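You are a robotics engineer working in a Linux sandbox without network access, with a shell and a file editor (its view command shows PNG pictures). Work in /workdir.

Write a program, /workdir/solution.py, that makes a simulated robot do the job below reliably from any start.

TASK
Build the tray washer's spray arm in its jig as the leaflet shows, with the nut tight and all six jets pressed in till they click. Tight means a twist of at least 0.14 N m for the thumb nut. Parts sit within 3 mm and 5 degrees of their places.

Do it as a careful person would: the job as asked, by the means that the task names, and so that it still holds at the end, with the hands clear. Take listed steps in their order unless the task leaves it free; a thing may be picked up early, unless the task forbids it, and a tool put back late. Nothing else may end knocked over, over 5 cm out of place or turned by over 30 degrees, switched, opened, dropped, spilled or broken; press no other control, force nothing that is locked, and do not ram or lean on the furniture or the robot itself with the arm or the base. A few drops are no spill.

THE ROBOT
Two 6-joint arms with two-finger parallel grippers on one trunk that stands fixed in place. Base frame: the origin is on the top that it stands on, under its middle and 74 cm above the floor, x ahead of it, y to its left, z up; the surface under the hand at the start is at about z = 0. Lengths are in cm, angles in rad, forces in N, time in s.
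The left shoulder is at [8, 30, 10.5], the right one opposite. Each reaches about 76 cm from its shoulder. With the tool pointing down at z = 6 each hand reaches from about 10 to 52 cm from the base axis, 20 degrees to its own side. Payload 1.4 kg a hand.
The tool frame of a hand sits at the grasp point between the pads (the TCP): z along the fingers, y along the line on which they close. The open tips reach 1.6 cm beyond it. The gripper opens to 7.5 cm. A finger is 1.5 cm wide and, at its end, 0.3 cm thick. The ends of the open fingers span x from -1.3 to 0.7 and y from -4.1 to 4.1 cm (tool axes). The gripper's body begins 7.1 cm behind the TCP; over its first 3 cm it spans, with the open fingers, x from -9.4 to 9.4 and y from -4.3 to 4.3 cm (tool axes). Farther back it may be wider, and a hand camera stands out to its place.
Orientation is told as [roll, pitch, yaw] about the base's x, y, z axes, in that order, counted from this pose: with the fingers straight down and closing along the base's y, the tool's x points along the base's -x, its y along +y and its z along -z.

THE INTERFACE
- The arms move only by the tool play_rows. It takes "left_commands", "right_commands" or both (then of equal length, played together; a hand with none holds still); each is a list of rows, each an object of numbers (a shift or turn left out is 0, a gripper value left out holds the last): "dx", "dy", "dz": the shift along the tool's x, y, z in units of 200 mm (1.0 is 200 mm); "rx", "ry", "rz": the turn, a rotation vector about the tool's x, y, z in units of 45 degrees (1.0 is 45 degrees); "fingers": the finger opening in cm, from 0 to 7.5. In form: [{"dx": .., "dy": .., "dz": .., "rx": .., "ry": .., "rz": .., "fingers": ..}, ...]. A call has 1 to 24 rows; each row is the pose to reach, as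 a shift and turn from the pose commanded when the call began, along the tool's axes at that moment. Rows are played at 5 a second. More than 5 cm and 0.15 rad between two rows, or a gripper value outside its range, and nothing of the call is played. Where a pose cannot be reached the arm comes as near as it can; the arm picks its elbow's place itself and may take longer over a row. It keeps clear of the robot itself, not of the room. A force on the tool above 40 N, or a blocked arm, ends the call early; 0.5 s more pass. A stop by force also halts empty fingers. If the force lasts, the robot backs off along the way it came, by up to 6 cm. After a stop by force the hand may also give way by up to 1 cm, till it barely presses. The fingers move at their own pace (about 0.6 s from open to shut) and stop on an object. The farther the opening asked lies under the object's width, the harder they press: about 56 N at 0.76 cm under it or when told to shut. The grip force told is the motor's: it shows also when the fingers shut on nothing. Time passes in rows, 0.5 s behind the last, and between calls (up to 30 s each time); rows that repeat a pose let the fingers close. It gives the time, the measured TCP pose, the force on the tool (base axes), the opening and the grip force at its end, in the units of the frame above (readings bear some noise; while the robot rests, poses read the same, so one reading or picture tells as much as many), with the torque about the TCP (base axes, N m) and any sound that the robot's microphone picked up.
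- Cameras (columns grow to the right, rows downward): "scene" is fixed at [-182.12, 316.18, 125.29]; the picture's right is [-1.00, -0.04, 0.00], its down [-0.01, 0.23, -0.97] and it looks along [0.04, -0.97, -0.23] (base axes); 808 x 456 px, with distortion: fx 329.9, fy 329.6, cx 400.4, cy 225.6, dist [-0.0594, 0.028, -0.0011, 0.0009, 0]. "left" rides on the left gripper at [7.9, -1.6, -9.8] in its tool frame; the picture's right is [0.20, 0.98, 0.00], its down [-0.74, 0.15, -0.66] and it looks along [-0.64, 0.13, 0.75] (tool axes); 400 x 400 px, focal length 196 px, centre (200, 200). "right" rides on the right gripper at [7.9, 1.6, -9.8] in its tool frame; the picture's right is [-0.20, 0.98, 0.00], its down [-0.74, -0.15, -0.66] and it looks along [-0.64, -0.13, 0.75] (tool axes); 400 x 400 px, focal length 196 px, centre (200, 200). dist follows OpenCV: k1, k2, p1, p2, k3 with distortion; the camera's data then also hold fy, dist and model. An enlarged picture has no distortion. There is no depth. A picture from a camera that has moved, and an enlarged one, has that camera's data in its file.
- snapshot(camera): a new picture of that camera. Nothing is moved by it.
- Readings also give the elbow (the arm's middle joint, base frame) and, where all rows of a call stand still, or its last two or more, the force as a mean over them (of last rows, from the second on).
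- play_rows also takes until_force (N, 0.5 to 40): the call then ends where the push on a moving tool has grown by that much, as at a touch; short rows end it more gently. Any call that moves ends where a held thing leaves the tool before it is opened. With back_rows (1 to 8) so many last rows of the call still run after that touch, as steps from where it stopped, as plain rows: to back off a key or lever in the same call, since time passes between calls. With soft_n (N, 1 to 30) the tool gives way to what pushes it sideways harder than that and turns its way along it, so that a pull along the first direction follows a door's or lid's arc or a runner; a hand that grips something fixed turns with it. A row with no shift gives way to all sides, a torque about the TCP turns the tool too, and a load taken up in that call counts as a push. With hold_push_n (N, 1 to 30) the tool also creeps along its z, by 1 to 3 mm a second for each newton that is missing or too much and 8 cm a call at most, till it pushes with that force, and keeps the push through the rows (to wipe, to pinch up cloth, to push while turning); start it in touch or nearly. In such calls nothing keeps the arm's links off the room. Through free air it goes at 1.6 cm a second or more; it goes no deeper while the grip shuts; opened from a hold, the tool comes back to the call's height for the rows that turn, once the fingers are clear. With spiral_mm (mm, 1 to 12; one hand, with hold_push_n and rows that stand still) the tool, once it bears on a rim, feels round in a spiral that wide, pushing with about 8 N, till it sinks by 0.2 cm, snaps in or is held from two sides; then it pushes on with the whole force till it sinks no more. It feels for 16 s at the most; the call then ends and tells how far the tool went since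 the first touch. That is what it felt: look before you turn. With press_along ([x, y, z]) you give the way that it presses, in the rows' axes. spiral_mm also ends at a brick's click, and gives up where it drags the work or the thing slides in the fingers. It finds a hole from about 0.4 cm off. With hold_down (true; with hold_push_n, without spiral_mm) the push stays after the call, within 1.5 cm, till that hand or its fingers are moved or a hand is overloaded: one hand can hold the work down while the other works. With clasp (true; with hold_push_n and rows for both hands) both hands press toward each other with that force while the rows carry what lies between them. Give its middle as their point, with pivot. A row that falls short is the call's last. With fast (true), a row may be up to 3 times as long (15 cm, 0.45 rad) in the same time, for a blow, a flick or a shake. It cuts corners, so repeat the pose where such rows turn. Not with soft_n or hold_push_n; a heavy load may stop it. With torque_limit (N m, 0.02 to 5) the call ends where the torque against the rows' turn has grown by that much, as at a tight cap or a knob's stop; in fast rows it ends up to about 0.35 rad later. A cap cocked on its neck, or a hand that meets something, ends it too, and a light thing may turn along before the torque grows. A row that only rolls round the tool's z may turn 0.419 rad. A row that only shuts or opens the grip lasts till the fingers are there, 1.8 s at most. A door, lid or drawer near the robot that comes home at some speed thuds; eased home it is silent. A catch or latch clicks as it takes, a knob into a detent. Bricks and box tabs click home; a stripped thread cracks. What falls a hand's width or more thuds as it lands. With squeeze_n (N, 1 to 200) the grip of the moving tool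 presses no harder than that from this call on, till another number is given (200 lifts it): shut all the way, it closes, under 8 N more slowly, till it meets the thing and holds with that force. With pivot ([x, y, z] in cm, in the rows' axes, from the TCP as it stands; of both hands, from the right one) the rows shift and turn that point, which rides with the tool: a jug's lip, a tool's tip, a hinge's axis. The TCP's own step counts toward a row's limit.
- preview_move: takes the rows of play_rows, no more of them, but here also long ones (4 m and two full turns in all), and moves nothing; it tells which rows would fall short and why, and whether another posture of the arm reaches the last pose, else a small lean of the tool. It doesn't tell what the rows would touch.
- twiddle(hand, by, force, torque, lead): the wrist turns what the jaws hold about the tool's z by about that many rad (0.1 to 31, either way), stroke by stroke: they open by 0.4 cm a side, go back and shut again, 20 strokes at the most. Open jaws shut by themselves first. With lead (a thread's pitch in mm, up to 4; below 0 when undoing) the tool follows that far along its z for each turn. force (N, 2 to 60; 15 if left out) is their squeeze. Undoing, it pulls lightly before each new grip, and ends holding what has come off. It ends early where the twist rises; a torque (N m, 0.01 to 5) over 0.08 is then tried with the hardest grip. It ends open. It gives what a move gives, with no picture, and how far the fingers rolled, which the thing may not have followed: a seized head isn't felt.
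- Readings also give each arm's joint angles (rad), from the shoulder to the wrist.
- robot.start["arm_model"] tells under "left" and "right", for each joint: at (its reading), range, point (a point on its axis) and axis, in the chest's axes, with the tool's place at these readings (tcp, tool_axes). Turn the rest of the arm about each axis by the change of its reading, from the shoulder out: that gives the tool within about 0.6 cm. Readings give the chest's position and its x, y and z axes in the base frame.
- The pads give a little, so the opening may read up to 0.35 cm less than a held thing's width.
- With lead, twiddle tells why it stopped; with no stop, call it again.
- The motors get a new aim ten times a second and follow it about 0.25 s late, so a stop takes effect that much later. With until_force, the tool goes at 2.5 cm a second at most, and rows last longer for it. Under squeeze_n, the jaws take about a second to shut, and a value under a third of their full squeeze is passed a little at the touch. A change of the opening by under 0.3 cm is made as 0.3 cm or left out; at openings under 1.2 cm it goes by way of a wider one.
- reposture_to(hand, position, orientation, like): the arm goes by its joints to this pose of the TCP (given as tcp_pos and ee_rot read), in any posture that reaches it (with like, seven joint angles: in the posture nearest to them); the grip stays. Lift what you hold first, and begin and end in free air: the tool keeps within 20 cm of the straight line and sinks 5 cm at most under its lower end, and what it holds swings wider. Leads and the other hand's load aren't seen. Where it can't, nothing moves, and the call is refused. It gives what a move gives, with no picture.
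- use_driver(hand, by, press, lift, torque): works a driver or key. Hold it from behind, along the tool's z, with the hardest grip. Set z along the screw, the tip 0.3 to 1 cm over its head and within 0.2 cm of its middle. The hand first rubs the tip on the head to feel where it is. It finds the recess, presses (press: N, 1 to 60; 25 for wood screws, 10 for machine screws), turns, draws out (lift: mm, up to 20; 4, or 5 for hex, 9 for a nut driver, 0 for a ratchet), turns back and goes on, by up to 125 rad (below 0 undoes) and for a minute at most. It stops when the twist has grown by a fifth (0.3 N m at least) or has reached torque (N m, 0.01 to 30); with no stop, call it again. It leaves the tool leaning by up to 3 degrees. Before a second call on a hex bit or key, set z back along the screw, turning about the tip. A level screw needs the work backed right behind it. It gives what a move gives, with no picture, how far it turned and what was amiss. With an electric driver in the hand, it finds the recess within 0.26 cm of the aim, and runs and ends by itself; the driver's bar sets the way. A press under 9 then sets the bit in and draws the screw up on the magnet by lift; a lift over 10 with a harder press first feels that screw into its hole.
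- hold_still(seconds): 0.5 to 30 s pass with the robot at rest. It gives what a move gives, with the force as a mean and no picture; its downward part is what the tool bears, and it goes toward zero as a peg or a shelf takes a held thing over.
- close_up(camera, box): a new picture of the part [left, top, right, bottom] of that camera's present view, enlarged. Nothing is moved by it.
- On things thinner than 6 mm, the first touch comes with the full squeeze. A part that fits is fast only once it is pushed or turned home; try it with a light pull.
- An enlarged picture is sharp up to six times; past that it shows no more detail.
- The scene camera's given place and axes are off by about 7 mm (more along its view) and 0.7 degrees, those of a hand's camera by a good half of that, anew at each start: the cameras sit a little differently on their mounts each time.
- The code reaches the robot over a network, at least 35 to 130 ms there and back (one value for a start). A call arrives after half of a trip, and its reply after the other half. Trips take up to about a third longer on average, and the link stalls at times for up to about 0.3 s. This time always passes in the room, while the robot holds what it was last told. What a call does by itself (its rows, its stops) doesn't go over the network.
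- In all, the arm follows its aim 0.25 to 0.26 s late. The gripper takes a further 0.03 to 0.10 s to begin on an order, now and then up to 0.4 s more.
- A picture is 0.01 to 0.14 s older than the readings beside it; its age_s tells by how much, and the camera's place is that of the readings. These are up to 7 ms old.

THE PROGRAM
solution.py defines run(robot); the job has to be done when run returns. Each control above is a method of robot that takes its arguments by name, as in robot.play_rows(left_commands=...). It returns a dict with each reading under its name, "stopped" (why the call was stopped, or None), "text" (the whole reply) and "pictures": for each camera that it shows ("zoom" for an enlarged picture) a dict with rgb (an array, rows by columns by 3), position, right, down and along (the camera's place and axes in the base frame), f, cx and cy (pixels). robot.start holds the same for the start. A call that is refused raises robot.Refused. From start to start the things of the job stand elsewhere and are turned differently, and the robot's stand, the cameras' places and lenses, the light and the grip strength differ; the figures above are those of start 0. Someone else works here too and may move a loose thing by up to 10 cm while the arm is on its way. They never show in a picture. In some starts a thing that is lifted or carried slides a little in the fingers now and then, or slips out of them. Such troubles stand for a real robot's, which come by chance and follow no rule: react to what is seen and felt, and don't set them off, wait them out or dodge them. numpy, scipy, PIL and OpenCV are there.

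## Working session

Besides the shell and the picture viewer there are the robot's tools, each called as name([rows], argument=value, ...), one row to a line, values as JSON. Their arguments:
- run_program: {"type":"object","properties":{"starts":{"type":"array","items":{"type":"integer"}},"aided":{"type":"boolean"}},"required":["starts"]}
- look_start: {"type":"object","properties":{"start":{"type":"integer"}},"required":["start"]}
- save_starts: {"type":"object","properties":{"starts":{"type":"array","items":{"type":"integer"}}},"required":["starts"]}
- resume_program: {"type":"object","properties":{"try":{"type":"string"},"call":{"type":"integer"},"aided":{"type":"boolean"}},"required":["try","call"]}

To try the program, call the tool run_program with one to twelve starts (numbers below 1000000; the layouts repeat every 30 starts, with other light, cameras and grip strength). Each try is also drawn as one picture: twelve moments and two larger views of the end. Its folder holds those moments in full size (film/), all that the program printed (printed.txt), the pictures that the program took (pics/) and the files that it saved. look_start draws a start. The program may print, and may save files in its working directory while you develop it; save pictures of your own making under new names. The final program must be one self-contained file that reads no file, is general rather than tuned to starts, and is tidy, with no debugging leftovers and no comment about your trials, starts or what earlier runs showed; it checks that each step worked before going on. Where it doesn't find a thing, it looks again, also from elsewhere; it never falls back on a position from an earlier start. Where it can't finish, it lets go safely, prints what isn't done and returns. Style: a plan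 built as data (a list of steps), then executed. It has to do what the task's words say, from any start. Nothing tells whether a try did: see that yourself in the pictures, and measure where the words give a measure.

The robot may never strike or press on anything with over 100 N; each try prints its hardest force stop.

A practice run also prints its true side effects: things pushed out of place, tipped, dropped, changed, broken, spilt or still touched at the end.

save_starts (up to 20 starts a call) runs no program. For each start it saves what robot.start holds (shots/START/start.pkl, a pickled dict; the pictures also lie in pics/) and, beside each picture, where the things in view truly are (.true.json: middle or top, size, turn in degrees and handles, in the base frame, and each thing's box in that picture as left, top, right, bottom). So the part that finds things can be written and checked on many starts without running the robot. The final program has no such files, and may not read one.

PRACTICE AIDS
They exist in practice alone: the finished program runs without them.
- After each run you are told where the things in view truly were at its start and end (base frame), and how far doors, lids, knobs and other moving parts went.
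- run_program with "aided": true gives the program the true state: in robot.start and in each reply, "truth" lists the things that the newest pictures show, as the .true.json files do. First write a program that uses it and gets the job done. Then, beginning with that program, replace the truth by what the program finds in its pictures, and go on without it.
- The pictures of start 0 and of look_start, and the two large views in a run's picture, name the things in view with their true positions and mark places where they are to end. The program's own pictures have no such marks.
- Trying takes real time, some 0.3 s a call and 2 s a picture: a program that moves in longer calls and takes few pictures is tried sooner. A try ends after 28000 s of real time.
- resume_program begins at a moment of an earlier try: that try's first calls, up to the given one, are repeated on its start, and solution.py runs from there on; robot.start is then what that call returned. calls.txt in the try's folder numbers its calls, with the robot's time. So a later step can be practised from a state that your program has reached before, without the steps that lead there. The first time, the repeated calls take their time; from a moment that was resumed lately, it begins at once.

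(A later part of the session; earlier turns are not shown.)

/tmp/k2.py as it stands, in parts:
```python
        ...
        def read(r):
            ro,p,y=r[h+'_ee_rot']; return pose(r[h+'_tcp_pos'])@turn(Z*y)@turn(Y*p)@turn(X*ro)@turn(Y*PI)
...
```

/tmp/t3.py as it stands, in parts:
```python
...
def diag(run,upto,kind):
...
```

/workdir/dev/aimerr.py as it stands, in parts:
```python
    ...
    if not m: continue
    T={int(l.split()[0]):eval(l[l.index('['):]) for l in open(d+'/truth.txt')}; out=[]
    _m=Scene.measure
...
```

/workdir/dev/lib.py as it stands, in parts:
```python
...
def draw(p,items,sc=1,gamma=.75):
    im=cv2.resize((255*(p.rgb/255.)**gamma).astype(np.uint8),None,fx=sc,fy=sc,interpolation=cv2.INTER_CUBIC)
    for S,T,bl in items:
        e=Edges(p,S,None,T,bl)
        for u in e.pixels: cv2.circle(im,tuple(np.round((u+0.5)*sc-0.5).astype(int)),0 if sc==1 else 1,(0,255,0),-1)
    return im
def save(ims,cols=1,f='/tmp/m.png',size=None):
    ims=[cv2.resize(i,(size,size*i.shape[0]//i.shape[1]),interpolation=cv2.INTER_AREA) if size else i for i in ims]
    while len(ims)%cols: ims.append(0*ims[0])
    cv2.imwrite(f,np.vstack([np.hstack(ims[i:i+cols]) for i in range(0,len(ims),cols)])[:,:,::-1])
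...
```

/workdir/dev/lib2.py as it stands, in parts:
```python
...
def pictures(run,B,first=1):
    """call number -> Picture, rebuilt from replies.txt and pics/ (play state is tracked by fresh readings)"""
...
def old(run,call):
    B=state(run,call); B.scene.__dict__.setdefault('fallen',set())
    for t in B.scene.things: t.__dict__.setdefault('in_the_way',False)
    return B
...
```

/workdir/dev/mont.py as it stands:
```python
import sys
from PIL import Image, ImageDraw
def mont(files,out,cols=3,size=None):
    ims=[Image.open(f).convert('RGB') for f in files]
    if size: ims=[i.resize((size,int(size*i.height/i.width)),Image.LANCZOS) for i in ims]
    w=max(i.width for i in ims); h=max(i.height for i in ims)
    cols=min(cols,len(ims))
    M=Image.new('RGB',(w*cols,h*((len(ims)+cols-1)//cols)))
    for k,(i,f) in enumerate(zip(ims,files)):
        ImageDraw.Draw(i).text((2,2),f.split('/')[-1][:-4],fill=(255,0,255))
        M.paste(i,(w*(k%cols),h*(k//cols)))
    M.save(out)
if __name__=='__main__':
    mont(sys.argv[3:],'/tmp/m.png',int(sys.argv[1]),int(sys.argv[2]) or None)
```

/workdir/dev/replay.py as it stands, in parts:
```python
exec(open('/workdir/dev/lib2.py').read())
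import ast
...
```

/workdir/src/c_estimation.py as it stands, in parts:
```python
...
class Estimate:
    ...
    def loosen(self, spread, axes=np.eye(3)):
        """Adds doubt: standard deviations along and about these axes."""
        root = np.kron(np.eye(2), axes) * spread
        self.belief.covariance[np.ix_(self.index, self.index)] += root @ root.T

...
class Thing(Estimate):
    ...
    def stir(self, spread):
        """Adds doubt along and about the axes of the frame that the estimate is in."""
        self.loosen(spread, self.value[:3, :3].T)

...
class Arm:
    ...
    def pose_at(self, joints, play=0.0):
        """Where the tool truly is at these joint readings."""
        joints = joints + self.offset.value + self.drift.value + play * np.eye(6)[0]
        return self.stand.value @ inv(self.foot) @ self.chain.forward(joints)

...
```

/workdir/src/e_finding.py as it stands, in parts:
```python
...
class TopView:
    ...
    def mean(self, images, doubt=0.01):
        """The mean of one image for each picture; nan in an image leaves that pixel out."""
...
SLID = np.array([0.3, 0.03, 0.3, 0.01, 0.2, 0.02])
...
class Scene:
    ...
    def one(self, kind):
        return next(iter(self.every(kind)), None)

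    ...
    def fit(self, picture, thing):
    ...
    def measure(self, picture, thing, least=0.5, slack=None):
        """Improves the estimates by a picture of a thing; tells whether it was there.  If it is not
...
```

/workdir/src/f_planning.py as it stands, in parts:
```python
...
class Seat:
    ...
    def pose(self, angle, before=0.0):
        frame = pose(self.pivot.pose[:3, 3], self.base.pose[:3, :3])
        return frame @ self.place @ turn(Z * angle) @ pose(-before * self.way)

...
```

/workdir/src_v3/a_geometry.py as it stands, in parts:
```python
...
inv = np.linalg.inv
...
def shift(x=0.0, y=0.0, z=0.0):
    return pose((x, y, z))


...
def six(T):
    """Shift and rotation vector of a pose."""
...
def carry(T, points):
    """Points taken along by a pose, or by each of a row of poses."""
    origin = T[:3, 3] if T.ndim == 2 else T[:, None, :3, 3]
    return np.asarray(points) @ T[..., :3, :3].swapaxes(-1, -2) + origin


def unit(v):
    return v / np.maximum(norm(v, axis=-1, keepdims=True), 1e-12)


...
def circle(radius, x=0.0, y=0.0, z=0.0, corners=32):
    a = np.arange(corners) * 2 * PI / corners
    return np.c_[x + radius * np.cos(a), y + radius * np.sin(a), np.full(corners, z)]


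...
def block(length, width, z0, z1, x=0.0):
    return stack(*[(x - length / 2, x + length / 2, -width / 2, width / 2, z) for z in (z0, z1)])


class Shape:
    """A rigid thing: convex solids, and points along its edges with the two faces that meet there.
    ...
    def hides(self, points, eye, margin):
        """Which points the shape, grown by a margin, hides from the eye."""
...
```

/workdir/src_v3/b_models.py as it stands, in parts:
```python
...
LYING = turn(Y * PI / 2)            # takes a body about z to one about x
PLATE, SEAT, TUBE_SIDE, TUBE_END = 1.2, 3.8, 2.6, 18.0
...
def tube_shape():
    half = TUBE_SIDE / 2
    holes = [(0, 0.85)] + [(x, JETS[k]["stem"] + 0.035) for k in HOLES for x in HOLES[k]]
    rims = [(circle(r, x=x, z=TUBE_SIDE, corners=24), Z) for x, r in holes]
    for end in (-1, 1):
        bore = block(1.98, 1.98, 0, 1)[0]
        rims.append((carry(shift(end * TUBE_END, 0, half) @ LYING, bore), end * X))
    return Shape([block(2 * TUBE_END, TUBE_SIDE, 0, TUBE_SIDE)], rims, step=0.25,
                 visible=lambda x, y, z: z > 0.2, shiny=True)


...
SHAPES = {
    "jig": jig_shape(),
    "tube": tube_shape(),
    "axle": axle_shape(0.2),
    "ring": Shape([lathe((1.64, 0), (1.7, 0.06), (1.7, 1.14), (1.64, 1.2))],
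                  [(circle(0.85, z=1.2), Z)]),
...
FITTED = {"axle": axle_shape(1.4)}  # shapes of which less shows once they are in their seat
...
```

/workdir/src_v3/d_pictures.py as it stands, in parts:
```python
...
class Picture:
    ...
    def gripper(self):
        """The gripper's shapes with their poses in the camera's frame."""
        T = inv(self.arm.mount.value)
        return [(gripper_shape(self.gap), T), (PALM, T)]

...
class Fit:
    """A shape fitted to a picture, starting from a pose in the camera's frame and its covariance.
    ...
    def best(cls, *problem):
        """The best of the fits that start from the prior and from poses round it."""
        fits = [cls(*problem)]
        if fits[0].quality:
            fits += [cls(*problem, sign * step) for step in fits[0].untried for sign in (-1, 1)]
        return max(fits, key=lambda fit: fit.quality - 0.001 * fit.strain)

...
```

```bash
cd /workdir && python dev/mont.py 2 700 runs/034_start13/fits/0233.jpg runs/034_start16/fits/0261.jpg && cat src/e_finding.py | sed -n 1,215p
```

```text
# ------------------------------------------------------------------------------------------------
# Finding things in the pictures of a survey
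# ------------------------------------------------------------------------------------------------

def calibrate_joints(belief, arms, pictures):
    """Estimates the joints' offsets from points of the room that show in two pictures."""
    sift, features = cv2.SIFT_create(contrastThreshold=0.02), []
    for picture in pictures:
        grey = cv2.cvtColor(picture.rgb, cv2.COLOR_RGB2GRAY)
        points, marks = sift.detectAndCompute(grey, picture.room().astype(np.uint8))
        features.append((picture.rays(np.array([p.pt for p in points]).reshape(-1, 2)), marks))
    matches = []
    for (i, (a, marks_a)), (j, (b, marks_b)) in itertools.combinations(enumerate(features), 2):
        if min(len(a), len(b)) > 5 and norm((pictures[i].camera - pictures[j].camera)[:3, 3]) > 3:
            pairs = cv2.BFMatcher().knnMatch(marks_a, marks_b, 2)
            good = [m for m, second in pairs if m.distance < 0.72 * second.distance]
            if len(good) > 5:
                matches += [np.r_[i, j, a[m.queryIdx], b[m.trainIdx]] for m in good]
    matches = np.array(matches)

    def misses():
        cameras = np.array([picture.camera for picture in pictures])
        first, second = cameras[matches[:, 0].astype(int)], cameras[matches[:, 1].astype(int)]
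        a = (first[:, :3, :3] @ matches[:, 2:5, None])[..., 0]
        b = (second[:, :3, :3] @ matches[:, 5:8, None])[..., 0]
        base = unit(first[:, :3, 3] - second[:, :3, 3])
        lines = np.c_[(np.cross(base, a)[:, None] @ second[:, :3, :2])[:, 0],
                      (np.cross(base, b)[:, None] @ first[:, :3, :2])[:, 0]]
        return pictures[0].f * np.sum(np.cross(base, a) * b, axis=1) / norm(lines, axis=1)

    estimates = [estimate for arm in arms for estimate in (arm.stand, arm.offset, arm.mount)]
    belief.absorb(lambda: misses() / 8, estimates, widths=(4, 2, 1, 0.5, 0.25, 0.2, 0.2))
    for arm in arms:
        arm.offset.loosen(0.008)


CELL = 0.4
GRID = np.stack(np.meshgrid(np.arange(-12, 88, CELL), np.arange(-80, 80, CELL), 1.0, indexing="ij"),
                axis=-1)[:, :, 0].astype(np.float32)


class TopView:
    """Pictures laid over a grid on the table, each weighed by how well it shows a cell."""

    def __init__(self, pictures):
        self.pictures, self.pixels, self.weights = pictures, [], []
        for picture in pictures:
            points = carry(inv(picture.camera).astype(np.float32), GRID)
            pixels = picture.project(points).astype(np.float32)
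            seen = picture.inside(pixels) & (points[..., 2] > 3)
            seen &= sample(picture.room().astype(np.uint8), pixels) > 0
            self.pixels.append(pixels)
            self.weights.append(seen * (30 / norm(points, axis=-1)) ** 4)

    def mean(self, images, doubt=0.01):
        """The mean of one image for each picture; nan in an image leaves that pixel out."""
        total, weight = 0, doubt
        for image, pixels, weights in zip(images, self.pixels, self.weights):
            values = sample(image, pixels)
            total = total + weights * np.nan_to_num(values)
            weight = weight + weights * np.isfinite(values)
        return total / weight

    def within(self, corners, margin):
        """The cells that lie within the outline of some points."""
        cells = (corners[:, :2] - GRID[0, 0, :2]) / CELL
        mask = np.zeros(GRID.shape[:2], np.uint8)
        cv2.fillConvexPoly(mask, cv2.convexHull(np.round(cells[:, ::-1]).astype(np.int32, order="C")), 1)
        return cv2.distanceTransform(1 - mask, cv2.DIST_L2, 3) * CELL <= margin

    def matches(self, image, boxes, yaws, count):
        """The best (x, y, yaw) for a pattern of boxes (x0, x1, y0, y1, weight)."""
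        xs, ys = np.meshgrid(*[np.arange(-62, 63) * CELL] * 2, indexing="ij")
        found = []
        for yaw in yaws:
            u, v = xs * np.cos(yaw) + ys * np.sin(yaw), ys * np.cos(yaw) - xs * np.sin(yaw)
            masks = [((u >= x0) & (u <= x1) & (v >= y0) & (v <= y1), weight)
                     for x0, x1, y0, y1, weight in boxes]
            pattern = sum(weight * mask / mask.sum() for mask, weight in masks)
            scores = cv2.filter2D(image, -1, pattern.astype(np.float32))
            for _ in range(2):
                cell = np.unravel_index(scores.argmax(), scores.shape)
                found.append((scores[cell], *GRID[cell][:2], yaw))
                cv2.circle(scores, (int(cell[1]), int(cell[0])), 20, -1, -1)
        best = []
        for _, x, y, yaw in sorted(found, reverse=True):
            if all(np.hypot(x - a, y - b) > 4 or abs(np.sin(yaw - c)) > 0.3 for a, b, c in best):
                best.append((x, y, yaw))
        return best[:count]


def framed(length, width):
    """The pattern of a rectangle with free table round it."""
    a, b = length / 2, width / 2
    return [(-a, a, -b, b, 1), (-a, a, b + 0.6, b + 2, -0.35), (-a, a, -b - 2, -b - 0.6, -0.35),
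            (a + 0.6, a + 2, -b, b, -0.15), (-a - 2, -a - 0.6, -b, b, -0.15)]


PATTERNS = {"jig": framed(30, 8), "tube": framed(36, 2.6), "holder": framed(15.2, 10),
            "leaflet": [(-9, -4, -21, 21, 1), (-12, -10, -21, 21, -0.5),
                        (-11, -7, 22, 24, -0.25), (-11, -7, -24, -22, -0.25)]}


BERTH = {"leaflet": 0.5, "pole": 0.3}       # extra room to keep from things

# Spreads along and about x, y and z: of a first sighting, and of what may happen to a thing unseen.
ROUGHLY = np.array([0.7, 0.7, 0.4, 0.06, 0.06, 0.3])
NUDGED = np.array([0.4, 0.4, 0.1, 0.02, 0.02, 0.1])
SLID = np.array([0.3, 0.03, 0.3, 0.01, 0.2, 0.02])
SEATED = np.array([0.05, 0.05, 0.02, 0.002, 0.002, 0.003])


class Scene:
    """All that is known of the arms and the things."""

    def __init__(self, start):
        self.belief = Belief()
        self.arms = [Arm(self.belief, start, name) for name in ("left", "right")]
        self.things = [Thing(self.belief, "pole", np.eye(4), 1e-3)]
        self.things += [Thing(self.belief, "foot", shift(*arm.foot[:2, 3]), 1e-3)
                        for arm in self.arms]
        self.table, self.fallen = None, set()       # fallen: the kinds of parts that were let fall
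        for arm in self.arms:
            tones = Picture(arm, start["pictures"][arm.name]).table_tones()
            arm.cast[1:] = np.clip(tones[1:] - (-0.29, 0.03), -0.08, 0.08)
            arm.view = Picture(arm, start["pictures"][arm.name])
            self.measure_fingers(arm.view)

    def every(self, *kinds):
        return [thing for thing in self.things if thing.kind in kinds]

    def one(self, kind):
        return next(iter(self.every(kind)), None)

    def floor(self, spot):
        """The height of the top that a thing at this spot lies on."""
        tops = [(self.one("jig"), 0.6, PLATE), (self.one("holder"), 1.2, 2.4)]
        return max([top for thing, height, top in tops if thing and thing.shape.distance(
            carry(inv(thing.pose), [[spot[0], spot[1], height]]))[0] < 0], default=0.0)

    def fitted(self, *kinds):
        return [thing for kind in kinds for thing in self.every(kind) if thing.seat]

    def settle(self):
        """Takes the fitted parts to lie anywhere within the play of their seats."""
        for thing in self.fitted("axle", "ring", "tube", "nut", *JETS):
            self.belief.recast(thing, lambda: thing.seat.pose(thing.angle), thing.seat.things)
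            thing.stir(SEATED * (1 if thing.kind in ("axle", "tube") else 0.6))

    def blockers(self, picture, shape, T, but=()):
        """The shapes, with their poses in the camera's frame, that may hide one at this pose."""
        back, middle, found = inv(picture.camera), carry(T, shape.middle), picture.gripper()
        for other in self.things:
            place = back @ other.pose
            centre = carry(place, other.shape.middle)
            nearest = middle * np.clip(centre @ middle / (middle @ middle), 0, 1)
            if other not in but and norm(centre - nearest) < other.shape.radius + shape.radius:
                found.append((other.shape, place))
        return found

    def relation(self, picture, thing):
        """The pose of a thing in the camera's frame as a function, and what it depends on."""
        arm = picture.arm
        if thing.hand is arm:
            return lambda: inv(arm.mount.value) @ thing.value, [arm.mount, thing]
        return lambda: inv(picture.camera) @ thing.pose, arm.estimates + [thing]

    def fit(self, picture, thing):
        picture.arm.wander(picture.joints)
        relation, estimates = self.relation(picture, thing)
        T = relation()
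        doubt = 2 * self.belief.doubt(relation, estimates) + np.diag(np.repeat([0.04, 0.004], 3) ** 2)
        return (Fit.best if picture.enlarged else Fit)(
            picture, thing.shape, COLOURS.get(thing.kind), T, doubt,
            self.blockers(picture, thing.shape, T, [thing]))

    def accept(self, picture, thing, fit):
        relation, estimates = self.relation(picture, thing)
        residuals = fit.residuals()
        self.belief.absorb(lambda: residuals(relation()), estimates)

    def measure(self, picture, thing, least=0.5, slack=None):
        """Improves the estimates by a picture of a thing; tells whether it was there.  If it is not
        quite where it should be, slack() allows for what may have moved, for a second try."""
        def credit(fit):
            return fit.quality - 0.005 * max(fit.strain - 10, 0)

        fit = self.fit(picture, thing)
        strained = credit(fit) <= least or fit.strain > 14
        if slack and (strained or fit.quality < 0.92 and picture.enlarged):
            kept = self.belief.covariance.copy()
            slack()
            second = self.fit(picture, thing)
            if (credit(second) > max(least, credit(fit) + (-0.02 if strained else 0.07))
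                    and second.evidence > 0.93 * fit.evidence):
                fit = second
            else:
                self.belief.covariance = kept
        if credit(fit) > least:
            self.accept(picture, thing, fit)
        return credit(fit) > least

    def measure_fingers(self, picture):
        mount = picture.arm.mount
        fit = Fit(picture, gripper_shape(picture.gap), None, inv(mount.value),
                  self.belief.doubt(lambda: inv(mount.value), [mount]), [])
        if fit.quality > 0.5:
            residuals = fit.residuals()
            self.belief.absorb(lambda: residuals(inv(mount.value)), [mount])
        return fit.quality > 0.5

    def best_views(self, pictures, shape, place):
        """The pictures that show a good part of a thing, the best first."""
```

View /tmp/m.png

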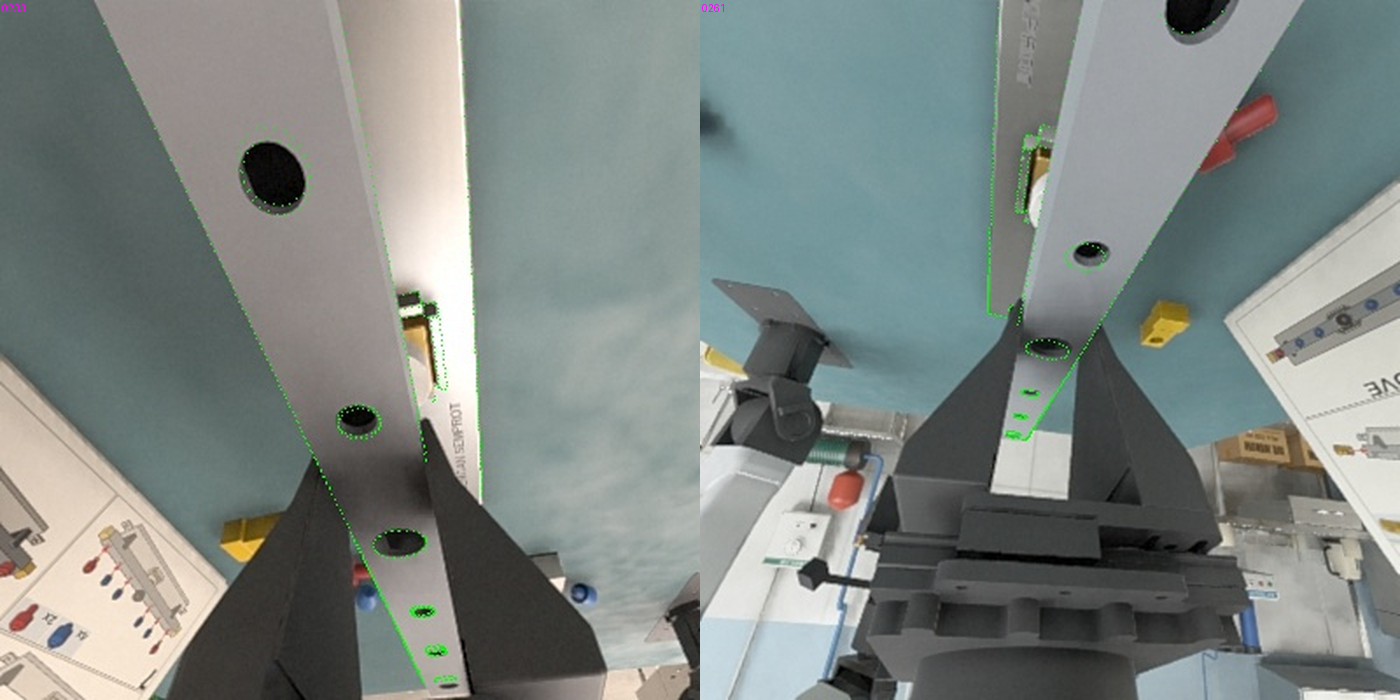

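```bash
cd /workdir && sed -n '/^class Shape/,$p' src/a_geometry.py; cat dev/aimerr.py | head -3; sed -n 1,30p dev/strain.py
```

```text
class Shape:
    """A rigid thing: convex solids, and points along its edges with the two faces that meet there.

    bodies are arrays of sections; rims are (outline, outward direction) of dark openings; visible
    tells the points at which an edge stands out in pictures.  A crease shows where the cosine
    between its faces is under blunt; on a shiny thing it shows at any slant."""

    def __init__(self, bodies, rims=(), step=0.15, visible=lambda x, y, z: True, blunt=0.85,
                 shiny=False):
        self.solids, self.slant, edges = [], 0.0 if shiny else 0.15, []
        for body in bodies:
            edges += self._edges(body)
            slabs = [np.vstack(pair) for pair in zip(body, body[1:])]
            self.solids += [s for s in slabs if np.linalg.svd(s - s.mean(0))[1][2] > 1e-6]
        for outline, out in rims:
            out = np.tile(np.asarray(out, float), (len(outline), 1))
            edges.append((outline, np.roll(outline, -1, 0), out, out, np.ones(len(outline), bool)))
        a, b, left, right, rim = (np.concatenate(column) for column in zip(*edges))
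        count = np.ceil(norm(b - a, axis=1) / step - 0.01).astype(int)
        which = np.repeat(np.arange(len(a)), count)
        part = np.concatenate([(np.arange(n) + 0.5) / n for n in count if n])
        self.points = a[which] + part[:, None] * (b - a)[which]
        self.tangents = unit(b - a)[which]
        self.lengths = norm(b - a, axis=1)[which] / count[which]
        self.left, self.right, self.rim = left[which], right[which], rim[which]
        self.sharp = np.sum(self.left * self.right, axis=1) < blunt
        self.outward = unit(self.left + self.right)
        self.visible = visible(*self.points.T)
        planes = [np.unique(ConvexHull(s).equations.round(7), axis=0) for s in self.solids]
        self.planes = np.vstack(planes)
        self.first = np.cumsum([0] + [len(p) for p in planes[:-1]])
        self.corners = np.vstack(self.solids)
        self.middle = (self.corners.min(0) + self.corners.max(0)) / 2
        self.half = self.corners.max(0) - self.middle
        self.radius = norm(self.corners - self.middle, axis=1).max()

    @staticmethod
    def _edges(body):
        ends = [np.tile(section.mean(0), (1, len(section), 1)) for section in body[[0, -1]]]
        here = np.concatenate([ends[0], body, ends[1]])
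        ahead = np.roll(here, -1, 1)
        faces = np.cross(ahead[1:] - here[:-1], here[1:] - ahead[:-1])
        if np.sum(faces * (here[1:] + ahead[:-1])) < 0:
            return Shape._edges(body[:, ::-1])
        faces = unit(faces)
        around = here[1:-1], ahead[1:-1], faces[1:], faces[:-1]
        along = here[1:-2], here[2:-1], np.roll(faces, 1, 1)[1:-1], faces[1:-1]
        return [tuple(part.reshape(-1, 3) for part in edge) + (np.zeros(edge[0].size // 3, bool),)
                for edge in (around, along)]

    def distance(self, points):
        """How far points lie outside the shape, at the least; below 0 inside."""
        heights = points @ self.planes[:, :3].T + self.planes[:, 3]
        return np.maximum.reduceat(heights, self.first, axis=1).min(1)

    def hides(self, points, eye, margin):
        """Which points the shape, grown by a margin, hides from the eye."""
        a = points @ self.planes[:, :3].T + self.planes[:, 3] - margin
        b = self.planes[:, :3] @ eye + self.planes[:, 3] - margin
        t = a / np.where(a == b, 1e-12, a - b)
        enter = np.maximum.reduceat(np.where(a > 0, np.where(b > 0, 2, t), 0), self.first, axis=1)
        leave = np.minimum.reduceat(np.where((a <= 0) & (b > 0), t, 1), self.first, axis=1)
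        return (enter < leave).any(1)

    def seen_from(self, eye):
        """The edge points that show from the eye, and which of them lie on an outline."""
        ray = unit(eye - self.points)
        left, right = np.sum(ray * self.left, axis=1), np.sum(ray * self.right, axis=1)
        outline = (left > 0) != (right > 0)
        crease = (self.sharp | self.rim) & (np.minimum(left, right) > self.slant)
        index = np.flatnonzero((outline | crease) & self.visible)
        index = index[~self.hides(self.points[index], eye, -0.02)]
        return index, outline[index]
"""aimerr.py RUNPREFIX STEP: error of (held part - axle) after each picture of the first line-up, in the jig's axes"""
exec(open('/workdir/dev/replay.py').read())
step=sys.argv[2]; name={'3':'ring','4':'tube','5':'nut'}[step]
import sys,glob,re,numpy as np
np.set_printoptions(precision=2,suppress=True,linewidth=200)
A=[]
for d in sorted(glob.glob('/workdir/runs/%s_start*'%sys.argv[1])):
    fresh=False; S=[]
    for l in open(d+'/log.txt'):
        if '# route' in l: fresh=True
        m=re.search(r'fit (\w+).* q (\S+) ev (\d+)/(\d+) strain (\S+) \[(.*)\]',l)
        if m and m.group(1)=='jig' and fresh and int(m.group(4))>300:
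            v=np.array(m.group(6).split(),float); S.append((int(l.split()[0]),float(m.group(2)),float(m.group(5)),np.linalg.norm(v[:3]))); fresh=False
    S=np.array(S); A+=list(S); print(d[-8:],len(S),'med strain %.1f step %.2f'%tuple(np.median(S[:,2:],0)),' '.join('%d:q%.2f/s%.0f/%.1f'%tuple(s) for s in S if s[2]>12 or s[1]<0.7))
A=np.array(A); print(np.percentile(A[:,2],[50,75,90,97]),np.percentile(A[:,3],[50,75,90,97]),np.percentile(A[:,1],[3,10,25,50]))
```

```bash
cd /workdir && rm -rf src_t && cp -r src_v3 src_t && cat > /tmp/p1.py <<'EOF'
import sys,os
D=sys.argv[1]
def sub(f,a,b):
    s=open(D+'/'+f).read(); assert s.count(a)==1,(f,a,s.count(a)); open(D+'/'+f,'w').write(s.replace(a,b))
sub('a_geometry.py','''    bodies are arrays of sections; rims are (outline, outward direction) of dark openings; visible
    tells the points at which an edge stands out in pictures.  A crease shows where the cosine
    between its faces is under blunt; on a shiny thing it shows at any slant."""

    def __init__(self, bodies, rims=(), step=0.15, visible=lambda x, y, z: True, blunt=0.85,
                 shiny=False):''','''    bodies are arrays of sections; rims are (outline, outward direction) of dark openings, and
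    holes (outline, depth) of those in a thin wall on top; visible tells the points at which an edge
    stands out in pictures.  A crease shows where the cosine between its faces is under blunt; on a
    shiny thing it shows at any slant."""

    def __init__(self, bodies, rims=(), holes=(), step=0.15, visible=lambda x, y, z: True,
                 blunt=0.85, shiny=False):''')
sub('a_geometry.py','''            edges.append((outline, np.roll(outline, -1, 0), out, out, np.ones(len(outline), bool)))
        a, b, left, right, rim = (np.concatenate(column) for column in zip(*edges))
''','''            edges.append((outline, np.roll(outline, -1, 0), out, out, np.full(len(outline), self.RIM)))
        for outline, depth in holes:
            ahead, up = np.roll(outline, -1, 0), np.tile(Z, (len(outline), 1))
            wall = unit(2 * outline.mean(0) - outline - ahead)
            edges.append((outline, ahead, up, wall, np.full(len(outline), self.LIP)))
            edges.append((outline - depth * Z, ahead - depth * Z, wall, -up,
                          np.full(len(outline), self.SUNK)))
        a, b, left, right, sort = (np.concatenate(column) for column in zip(*edges))
''')
sub('a_geometry.py','''        self.left, self.right, self.rim = left[which], right[which], rim[which]
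        self.sharp = np.sum(self.left * self.right, axis=1) < blunt
''','''        self.left, self.right, self.sort = left[which], right[which], sort[which]
        self.sharp = np.where(self.sort == self.PLAIN, np.sum(self.left * self.right, axis=1) < blunt,
                              self.sort == self.RIM)
''')
sub('a_geometry.py','''(np.zeros(edge[0].size // 3, bool),)''','''(np.full(edge[0].size // 3, Shape.PLAIN),)''')
sub('a_geometry.py','''        crease = (self.sharp | self.rim) & (np.minimum(left, right) > self.slant)
        index = np.flatnonzero((outline | crease) & self.visible)
        index = index[~self.hides(self.points[index], eye, -0.02)]
''','''        crease = self.sharp & (np.minimum(left, right) > self.slant)
        steep = (self.sort < self.LIP) | (ray[:, 2] > 0.35)
        index = np.flatnonzero((outline | crease) & self.visible & steep)
        index = index[(self.sort[index] == self.SUNK) | ~self.hides(self.points[index], eye, -0.02)]
''')
sub('a_geometry.py','''
    def __init__(self, bodies, rims''','''
    PLAIN, RIM, LIP, SUNK = range(4)    # sorts of edge; the last two bound the dark in a hole

    def __init__(self, bodies, rims''')
sub('b_models.py','''    rims = [(circle(r, x=x, z=TUBE_SIDE, corners=24), Z) for x, r in holes]
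    for end in (-1, 1):
        bore = block(1.98, 1.98, 0, 1)[0]
        rims.append((carry(shift(end * TUBE_END, 0, half) @ LYING, bore), end * X))
    return Shape([block(2 * TUBE_END, TUBE_SIDE, 0, TUBE_SIDE)], rims, step=0.25,
                 visible=lambda x, y, z: z > 0.2, shiny=True)
''','''    holes = [(circle(r, x=x, z=TUBE_SIDE, corners=24), 0.3) for x, r in holes]
    bore = block(1.98, 1.98, 0, 1)[0]
    rims = [(carry(shift(end * TUBE_END, 0, half) @ LYING, bore), end * X) for end in (-1, 1)]
    return Shape([block(2 * TUBE_END, TUBE_SIDE, 0, TUBE_SIDE)], rims, holes, step=0.25,
                 visible=lambda x, y, z: z > 0.2, shiny=True)
''')
EOF
python /tmp/p1.py src_t; grep -n "\.rim\b" src_t/*; rm -rf src_u; cp -r src_t src_u; sed -i 's/                 visible=lambda x, y, z: z > 0.2, shiny=True)/                 shiny=True)/' src_u/b_models.py; diff src_t src_u
(SRC=src_t timeout 550 python dev/aimerr.py 034 4 > /tmp/a.txt 2>&1 &) ; SRC=src_u timeout 550 python dev/aimerr.py 034 4 > /tmp/b.txt 2>&1; sleep 5; cat /tmp/a.txt; echo; cat /tmp/b.txt
```

```text
diff src_t/b_models.py src_u/b_models.py
38c38
<                  visible=lambda x, y, z: z > 0.2, shiny=True)
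---
>                  shiny=True)
DIVERGED at 238 snapshot play_rows
DIVERGED at 213 snapshot play_rows
DIVERGED at 169 snapshot play_rows
DIVERGED at 246 snapshot play_rows
DIVERGED at 251 snapshot play_rows
Traceback (most recent call last):
  File "/workdir/dev/aimerr.py", line 22, in <module>
    replay(run,m[0]); Scene.measure=_m; Fake.__init__=_F
    ~~~~~~^^^^^^^^^^
  File "<string>", line 42, in replay
  File "/workdir/src_t/i_job.py", line 186, in execute
    trouble = carry_out(fitter, step)
  File "/workdir/src_t/i_job.py", line 171, in carry_out
    if step.action(fitter, *step.arguments):
       ~~~~~~~~~~~^^^^^^^^^^^^^^^^^^^^^^^^^
  File "/workdir/src_t/i_job.py", line 59, in fit
    self.insert(thing.hand, thing, seat, angle)
    ~~~~~~~~~~~^^^^^^^^^^^^^^^^^^^^^^^^^^^^^^^^
  File "/workdir/src_t/h_handling.py", line 237, in insert
    self.line_up(arm, thing, seat, tool)
    ~~~~~~~~~~~~^^^^^^^^^^^^^^^^^^^^^^^^
  File "/workdir/src_t/h_handling.py", line 189, in line_up
    if not self.sight(arm, thing, seat, 6.2 if wide else 2.2) and before < 0.5:
           ~~~~~~~~~~^^^^^^^^^^^^^^^^^^^^^^^^^^^^^^^^^^^^^^^^
  File "/workdir/src_t/h_handling.py", line 180, in sight
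    found = [self.scene.measure(picture, other) for other in others]
             ~~~~~~~~~~~~~~~~~~^^^^^^^^^^^^^^^^
  File "/workdir/dev/aimerr.py", line 11, in meas
    r=_m(self,p,t,*a,**k); n=_R[0].n; held=[x for x in self.things if x.hand and x.kind==name]
  File "/workdir/src_t/e_finding.py", line 187, in measure
    fit = self.fit(picture, thing)
  File "<string>", line 36, in fit
  File "/workdir/src_t/e_finding.py", line 175, in fit
    return (Fit.best if picture.enlarged else Fit)(
           ~~~~~~~~~~~~~~~~~~~~~~~~~~~~~~~~~~~~~~~^
  File "/workdir/src_t/d_pictures.py", line 201, in __init__
    edges = Edges(picture, shape, colour, self.pose, blockers)
  File "/workdir/src_t/d_pictures.py", line 118, in __init__
    index, outline = shape.seen_from(inv(T)[:3, 3])
                     ~~~~~~~~~~~~~~~^^^^^^^^^^^^^^^
  File "/workdir/src_t/a_geometry.py", line 185, in seen_from
    steep = (self.sort < self.LIP) | (ray[:, 2] > 0.35)
             ^^^^^^^^^
AttributeError: 'Shape' object has no attribute 'sort'

DIVERGED at 238 snapshot play_rows
DIVERGED at 213 snapshot play_rows
DIVERGED at 169 snapshot play_rows
DIVERGED at 246 snapshot play_rows
DIVERGED at 251 snapshot play_rows
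Traceback (most recent call last):
  File "/workdir/dev/aimerr.py", line 22, in <module>
    replay(run,m[0]); Scene.measure=_m; Fake.__init__=_F
    ~~~~~~^^^^^^^^^^
  File "<string>", line 42, in replay
  File "/workdir/src_u/i_job.py", line 186, in execute
    trouble = carry_out(fitter, step)
  File "/workdir/src_u/i_job.py", line 171, in carry_out
    if step.action(fitter, *step.arguments):
       ~~~~~~~~~~~^^^^^^^^^^^^^^^^^^^^^^^^^
  File "/workdir/src_u/i_job.py", line 59, in fit
    self.insert(thing.hand, thing, seat, angle)
    ~~~~~~~~~~~^^^^^^^^^^^^^^^^^^^^^^^^^^^^^^^^
  File "/workdir/src_u/h_handling.py", line 237, in insert
    self.line_up(arm, thing, seat, tool)
    ~~~~~~~~~~~~^^^^^^^^^^^^^^^^^^^^^^^^
  File "/workdir/src_u/h_handling.py", line 189, in line_up
    if not self.sight(arm, thing, seat, 6.2 if wide else 2.2) and before < 0.5:
           ~~~~~~~~~~^^^^^^^^^^^^^^^^^^^^^^^^^^^^^^^^^^^^^^^^
  File "/workdir/src_u/h_handling.py", line 180, in sight
    found = [self.scene.measure(picture, other) for other in others]
             ~~~~~~~~~~~~~~~~~~^^^^^^^^^^^^^^^^
  File "/workdir/dev/aimerr.py", line 11, in meas
    r=_m(self,p,t,*a,**k); n=_R[0].n; held=[x for x in self.things if x.hand and x.kind==name]
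  File "/workdir/src_u/e_finding.py", line 187, in measure
    fit = self.fit(picture, thing)
  File "<string>", line 36, in fit
  File "/workdir/src_u/e_finding.py", line 175, in fit
    return (Fit.best if picture.enlarged else Fit)(
           ~~~~~~~~~~~~~~~~~~~~~~~~~~~~~~~~~~~~~~~^
  File "/workdir/src_u/d_pictures.py", line 201, in __init__
    edges = Edges(picture, shape, colour, self.pose, blockers)
  File "/workdir/src_u/d_pictures.py", line 118, in __init__
    index, outline = shape.seen_from(inv(T)[:3, 3])
                     ~~~~~~~~~~~~~~~^^^^^^^^^^^^^^^
  File "/workdir/src_u/a_geometry.py", line 185, in seen_from
    steep = (self.sort < self.LIP) | (ray[:, 2] > 0.35)
             ^^^^^^^^^
AttributeError: 'Shape' object has no attribute 'sort'
```

```bash
cd /workdir && cat > dev/aim2.py <<'EOF'
"""aim2.py RUNPREFIX..: refit the line-up pictures of the tube; error of (tube - axle) in the jig's axes"""
exec(open('/workdir/dev/lib2.py').read())
E=[]
for pre in sys.argv[1:]:
  for d in sorted(glob.glob('/workdir/runs/%s_start*'%pre)):
    run=os.path.basename(d); L=[l.split() for l in open(d+'/log.txt') if 'MARK' in l]
    m=[int(b[0]) for a,b in zip(L,L[1:]) if a[2]=='STEP' and a[3]=='4' and b[2]=='aimed']
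    if not m or not os.path.exists(d+'/truth.txt'): continue
    T={int(l.split()[0]):eval(l[l.index('['):]) for l in open(d+'/truth.txt')}
    B=old(run,m[0]); S=B.scene
    for t in S.things: t.shape=FITTED.get(t.kind,SHAPES[t.kind]) if t.seat else SHAPES[t.kind]
    tube=S.one('tube'); arm=tube.hand
    if os.environ.get('AIR'): tube.shape=FITTED['tube']
    P=pictures(run,B); ns=[n for n in P if m[0]-22<n<=m[0] and P[n].arm is arm and P[n].enlarged][-4:]
    tube.stir(SLID); arm.offset.loosen(0.004); out=[]
    for n in ns:
        tube.stir(0.06*SLID)
        for t in (S.one('jig'),S.one('axle'),S.one('ring')): S.measure(P[n],t)
        f=S.fit(P[n],tube); S.measure(P[n],tube)
    for n in ns[-2:]:
        if n not in T: continue
        tr={k:[np.array(x[1]) for x in T[n] if k in x[0]] for k in('tube','axle')}
        if not(tr['tube'] and tr['axle']): continue
        H=arm.pose_at(P[n].joints,P[n].play); Rj=S.one('jig').pose[:3,:3]; sg=np.sign(Rj[:,0]@H[:3,0]); Rj=Rj*[sg,sg*(1 if arm.name=='left' else -1),1]
        out.append(Rj.T@((carry(H@tube.value,tube.shape.middle)-S.one('axle').middle)-(tr['tube'][0]-tr['axle'][0])))
    if out:
        e=np.mean(out,0); E.append(e); print(run,arm.name[0],e,'q%.2f'%f.quality,end='; ')
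E=np.array(E); print('\nmedian',np.median(E,0),'mad',np.median(abs(E-np.median(E,0)),0),'rms',np.sqrt(np.mean(np.minimum(E**2,.16),0)))
EOF
(SRC=src_t timeout 550 python dev/aim2.py 032 033 034 > /tmp/a.txt 2>&1 &) ; SRC=src_u timeout 550 python dev/aim2.py 032 033 034 > /tmp/b.txt 2>&1;  SRC=src_v3 timeout 550 python dev/aim2.py 032 033 034; tail -3 /tmp/a.txt; echo; tail -1 /tmp/b.txt
```

```text
032_start10 r [ 0.11 -0.09  0.18] q0.98; 032_start11 l [0.09 0.06 0.8 ] q0.84; 032_start12 r [-0.09 -0.09 -0.12] q0.89; 032_start2 l [ 0.13  0.02 -0.  ] q0.97; 032_start3 l [ 0.22 -0.14  0.15] q0.93; 032_start4 r [0.09 0.02 0.19] q0.91; 032_start5 r [ 0.39 -0.05  0.23] q0.93; 032_start6 r [0.37 0.11 0.18] q0.89; 032_start7 l [ 0.37 -0.1   0.38] q1.00; 032_start8 r [0.64 0.08 0.19] q0.79; 032_start9 l [ 0.03 -0.18  0.26] q0.92; 033_start12 r [-0.16 -0.15 -0.46] q0.77; 034_start13 r [-0.05 -0.13 -0.21] q0.77; 034_start18 r [-0.05 -0.18 -0.21] q0.74; 034_start19 l [ 0.03 -0.09  0.1 ] q0.90; 034_start3 l [-0.17 -0.13  0.94] q0.80; 
median [ 0.09 -0.09  0.18] mad [0.14 0.06 0.13] rms [0.22 0.11 0.25]
032_start10 r [ 0.11 -0.09  0.16] q0.94; 032_start11 l [ 0.13 -0.04  0.19] q0.72; 032_start12 r [-0.46 -0.08 -0.13] q0.82; 032_start2 l [0.03 0.01 0.  ] q0.91; 032_start3 l [ 0.15 -0.16  0.16] q0.99; 032_start4 r [0.07 0.01 0.18] q0.90; 032_start5 r [ 0.36 -0.06  0.24] q0.82; 032_start6 r [0.19 0.1  0.21] q0.90; 032_start7 l [ 0.38 -0.1   0.35] q0.95; 032_start8 r [0.64 0.09 0.36] q0.79; 032_start9 l [ 0.01 -0.17  0.27] q0.94; 033_start12 r [-0.25 -0.14 -0.48] q0.74; 034_start13 r [-0.2  -0.15 -0.3 ] q0.87; 034_start18 r [-0.14 -0.17 -0.27] q0.79; 034_start19 l [ 0.03 -0.09  0.1 ] q0.88; 034_start3 l [ 0.19 -0.15  0.59] q0.68; 
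median [ 0.09 -0.09  0.17] mad [0.1  0.06 0.13] rms [0.23 0.11 0.26]

median [ 0.03 -0.1   0.16] mad [0.1  0.05 0.07] rms [0.19 0.11 0.24]
```

```bash
cd /workdir && cat > /tmp/v1.py <<'EOF'
exec(open('/workdir/dev/lib2.py').read())
ims=[]
for run,n in (('034_start13',233),('034_start16',261),('034_start18',None)):
    if n is None:
        L=[l.split() for l in open('/workdir/runs/'+run+'/log.txt') if 'MARK' in l]
        n=[int(b[0]) for a,b in zip(L,L[1:]) if a[2]=='STEP' and a[3]=='4' and b[2]=='aimed'][0]
    B=old(run,n); S=B.scene
    for t in S.things: t.shape=FITTED.get(t.kind,SHAPES[t.kind]) if t.seat else SHAPES[t.kind]
    tube=S.one('tube'); P=pictures(run,B); p=P[max(k for k in P if k<=n)]
    T=inv(p.arm.mount.value)@tube.value
    f=Fit.best(p,tube.shape,None,T,np.diag(np.repeat([.25,.03],3)**2),p.gripper())
    print(run,'q%.2f'%f.quality,six(inv(T)@f.pose)*np.repeat([1,57],3),'in tool',(p.arm.mount.value@f.pose@shift(z=1.3))[:3,3],(tube.value@shift(z=1.3))[:3,3])
    ims.append(draw(p,[(tube.shape,f.pose,p.gripper())],3)[:1100,200:1000])
save(ims,3,sys.argv[1],520)
EOF
SRC=src_v3 python /tmp/v1.py /tmp/a.png; SRC=src_t python /tmp/v1.py /tmp/b.png;  SRC=src_u python /tmp/v1.py /tmp/c.png; python -c "
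import cv2,numpy as np
cv2.imwrite('/tmp/m.png',np.vstack([cv2.imread('/tmp/%s.png'%k) for k in 'ac']))"
```

```text
034_start13 q0.90 [ 0.32 -0.05 -0.21  0.87 -1.03  0.4 ] in tool [-2.87 -0.04  1.53] [-2.62  0.03  1.27]
034_start16 q0.86 [ 0.16  0.    0.02 -0.42  0.17 -0.06] in tool [ 0.08 -0.11  1.11] [-0.07 -0.09  1.2 ]
034_start18 q0.74 [-0.   -0.02 -0.   -0.55 -0.02  0.01] in tool [-2.34 -0.03  1.28] [-2.34 -0.02  1.28]
034_start13 q0.87 [ 0.31 -0.01 -0.19  1.7  -1.03  0.4 ] in tool [-2.86 -0.02  1.51] [-2.62  0.03  1.27]
034_start16 q0.84 [ 0.23  0.07  0.05  0.97  0.1  -0.04] in tool [ 0.13 -0.14  1.06] [-0.07 -0.09  1.2 ]
034_start18 q0.79 [ 0.11  0.1  -0.04  3.08 -1.18  0.47] in tool [-2.41  0.    1.34] [-2.34 -0.02  1.28]
034_start13 q0.86 [ 0.32 -0.03 -0.19  1.14 -1.14  0.44] in tool [-2.87 -0.03  1.51] [-2.62  0.03  1.27]
034_start16 q0.86 [ 0.19 -0.01  0.03 -1.17  0.35 -0.23] in tool [ 0.1  -0.12  1.09] [-0.07 -0.09  1.2 ]
034_start18 q0.78 [ 0.13  0.06 -0.05  2.09 -1.35  0.52] in tool [-2.42 -0.02  1.35] [-2.34 -0.02  1.28]
```

View /tmp/m.png

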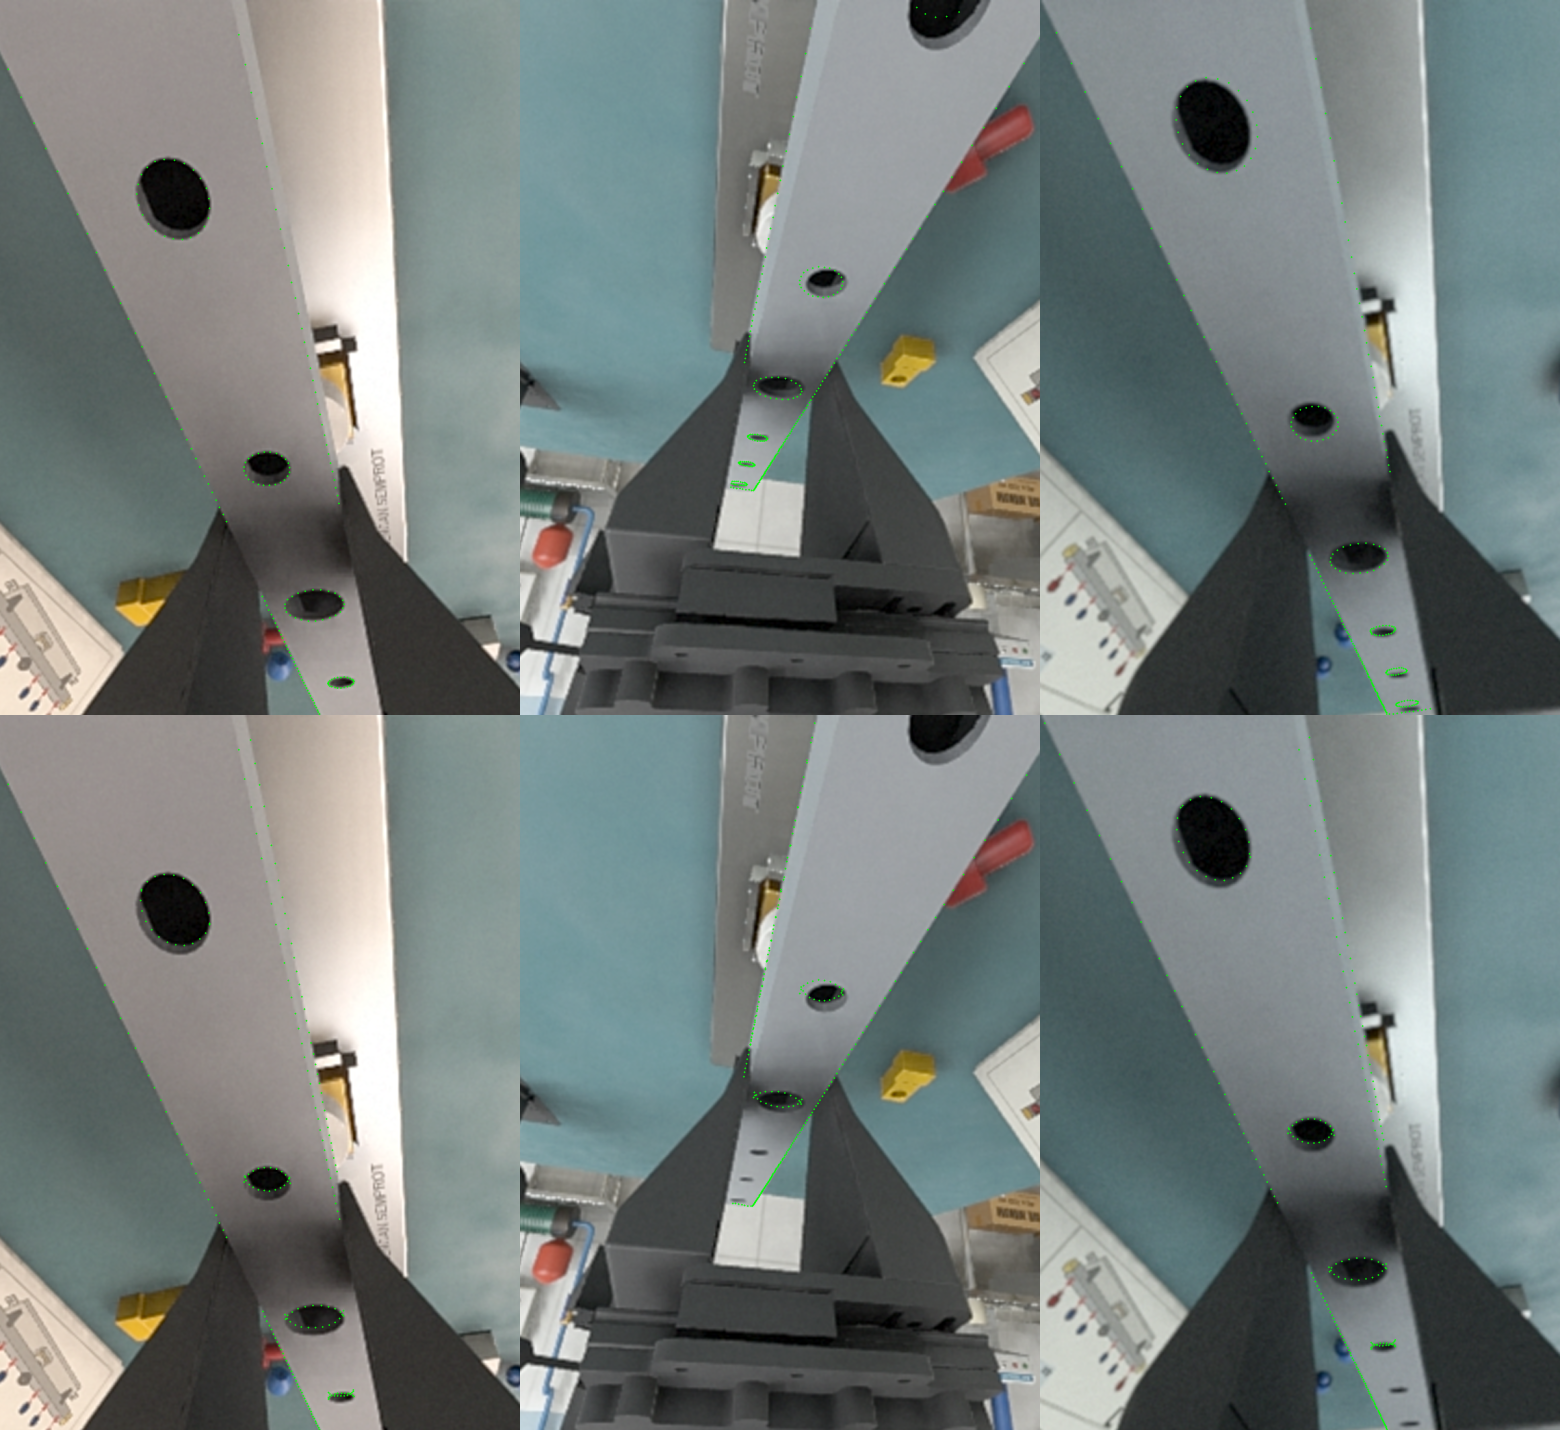

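```bash
cd /workdir && cat > /tmp/p2.py <<'EOF'
import sys,os
D=sys.argv[1]
def sub(f,a,b):
    s=open(D+'/'+f).read(); assert s.count(a)==1,(f,a,s.count(a)); open(D+'/'+f,'w').write(s.replace(a,b))
sub('a_geometry.py','''A crease shows where the cosine between its faces is under blunt; on a
    shiny thing it shows at any slant."""''','''A crease shows where the cosine between its faces is under blunt.  On a
    shiny thing, a face that is seen almost edge on leaves it open where its edges lie."""''')
sub('a_geometry.py','''self.solids, self.slant, edges = [], 0.0 if shiny else 0.15, []''','''self.solids, self.shiny, edges = [], shiny, []''')
sub('a_geometry.py','''        crease = self.sharp & (np.minimum(left, right) > self.slant)
        steep = (self.sort < self.LIP) | (ray[:, 2] > 0.35)
        index = np.flatnonzero((outline | crease) & self.visible & steep)
''','''        crease = self.sharp & (np.minimum(left, right) > 0.12)
        clear = (self.sort < self.LIP) | (ray[:, 2] > 0.35)
        if self.shiny:
            clear &= ~self.sharp | (np.minimum(abs(left), abs(right)) > 0.12)
        index = np.flatnonzero((outline | crease) & self.visible & clear)
''')
EOF
rm -rf src_u; cp -r src_t src_u; python /tmp/p2.py src_u;  SRC=src_u python /tmp/v1.py /tmp/m.png
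```

```text
034_start13 q0.91 [ 0.31 -0.01 -0.19  1.75 -1.06  0.41] in tool [-2.87 -0.02  1.51] [-2.62  0.03  1.27]
034_start16 q0.91 [-0.29  0.04 -0.26  4.66  0.99 -0.46] in tool [-0.2  -0.01  1.54] [-0.07 -0.09  1.2 ]
034_start18 q0.87 [ 0.12  0.1  -0.05  3.19 -1.24  0.49] in tool [-2.42 -0.    1.35] [-2.34 -0.02  1.28]
```

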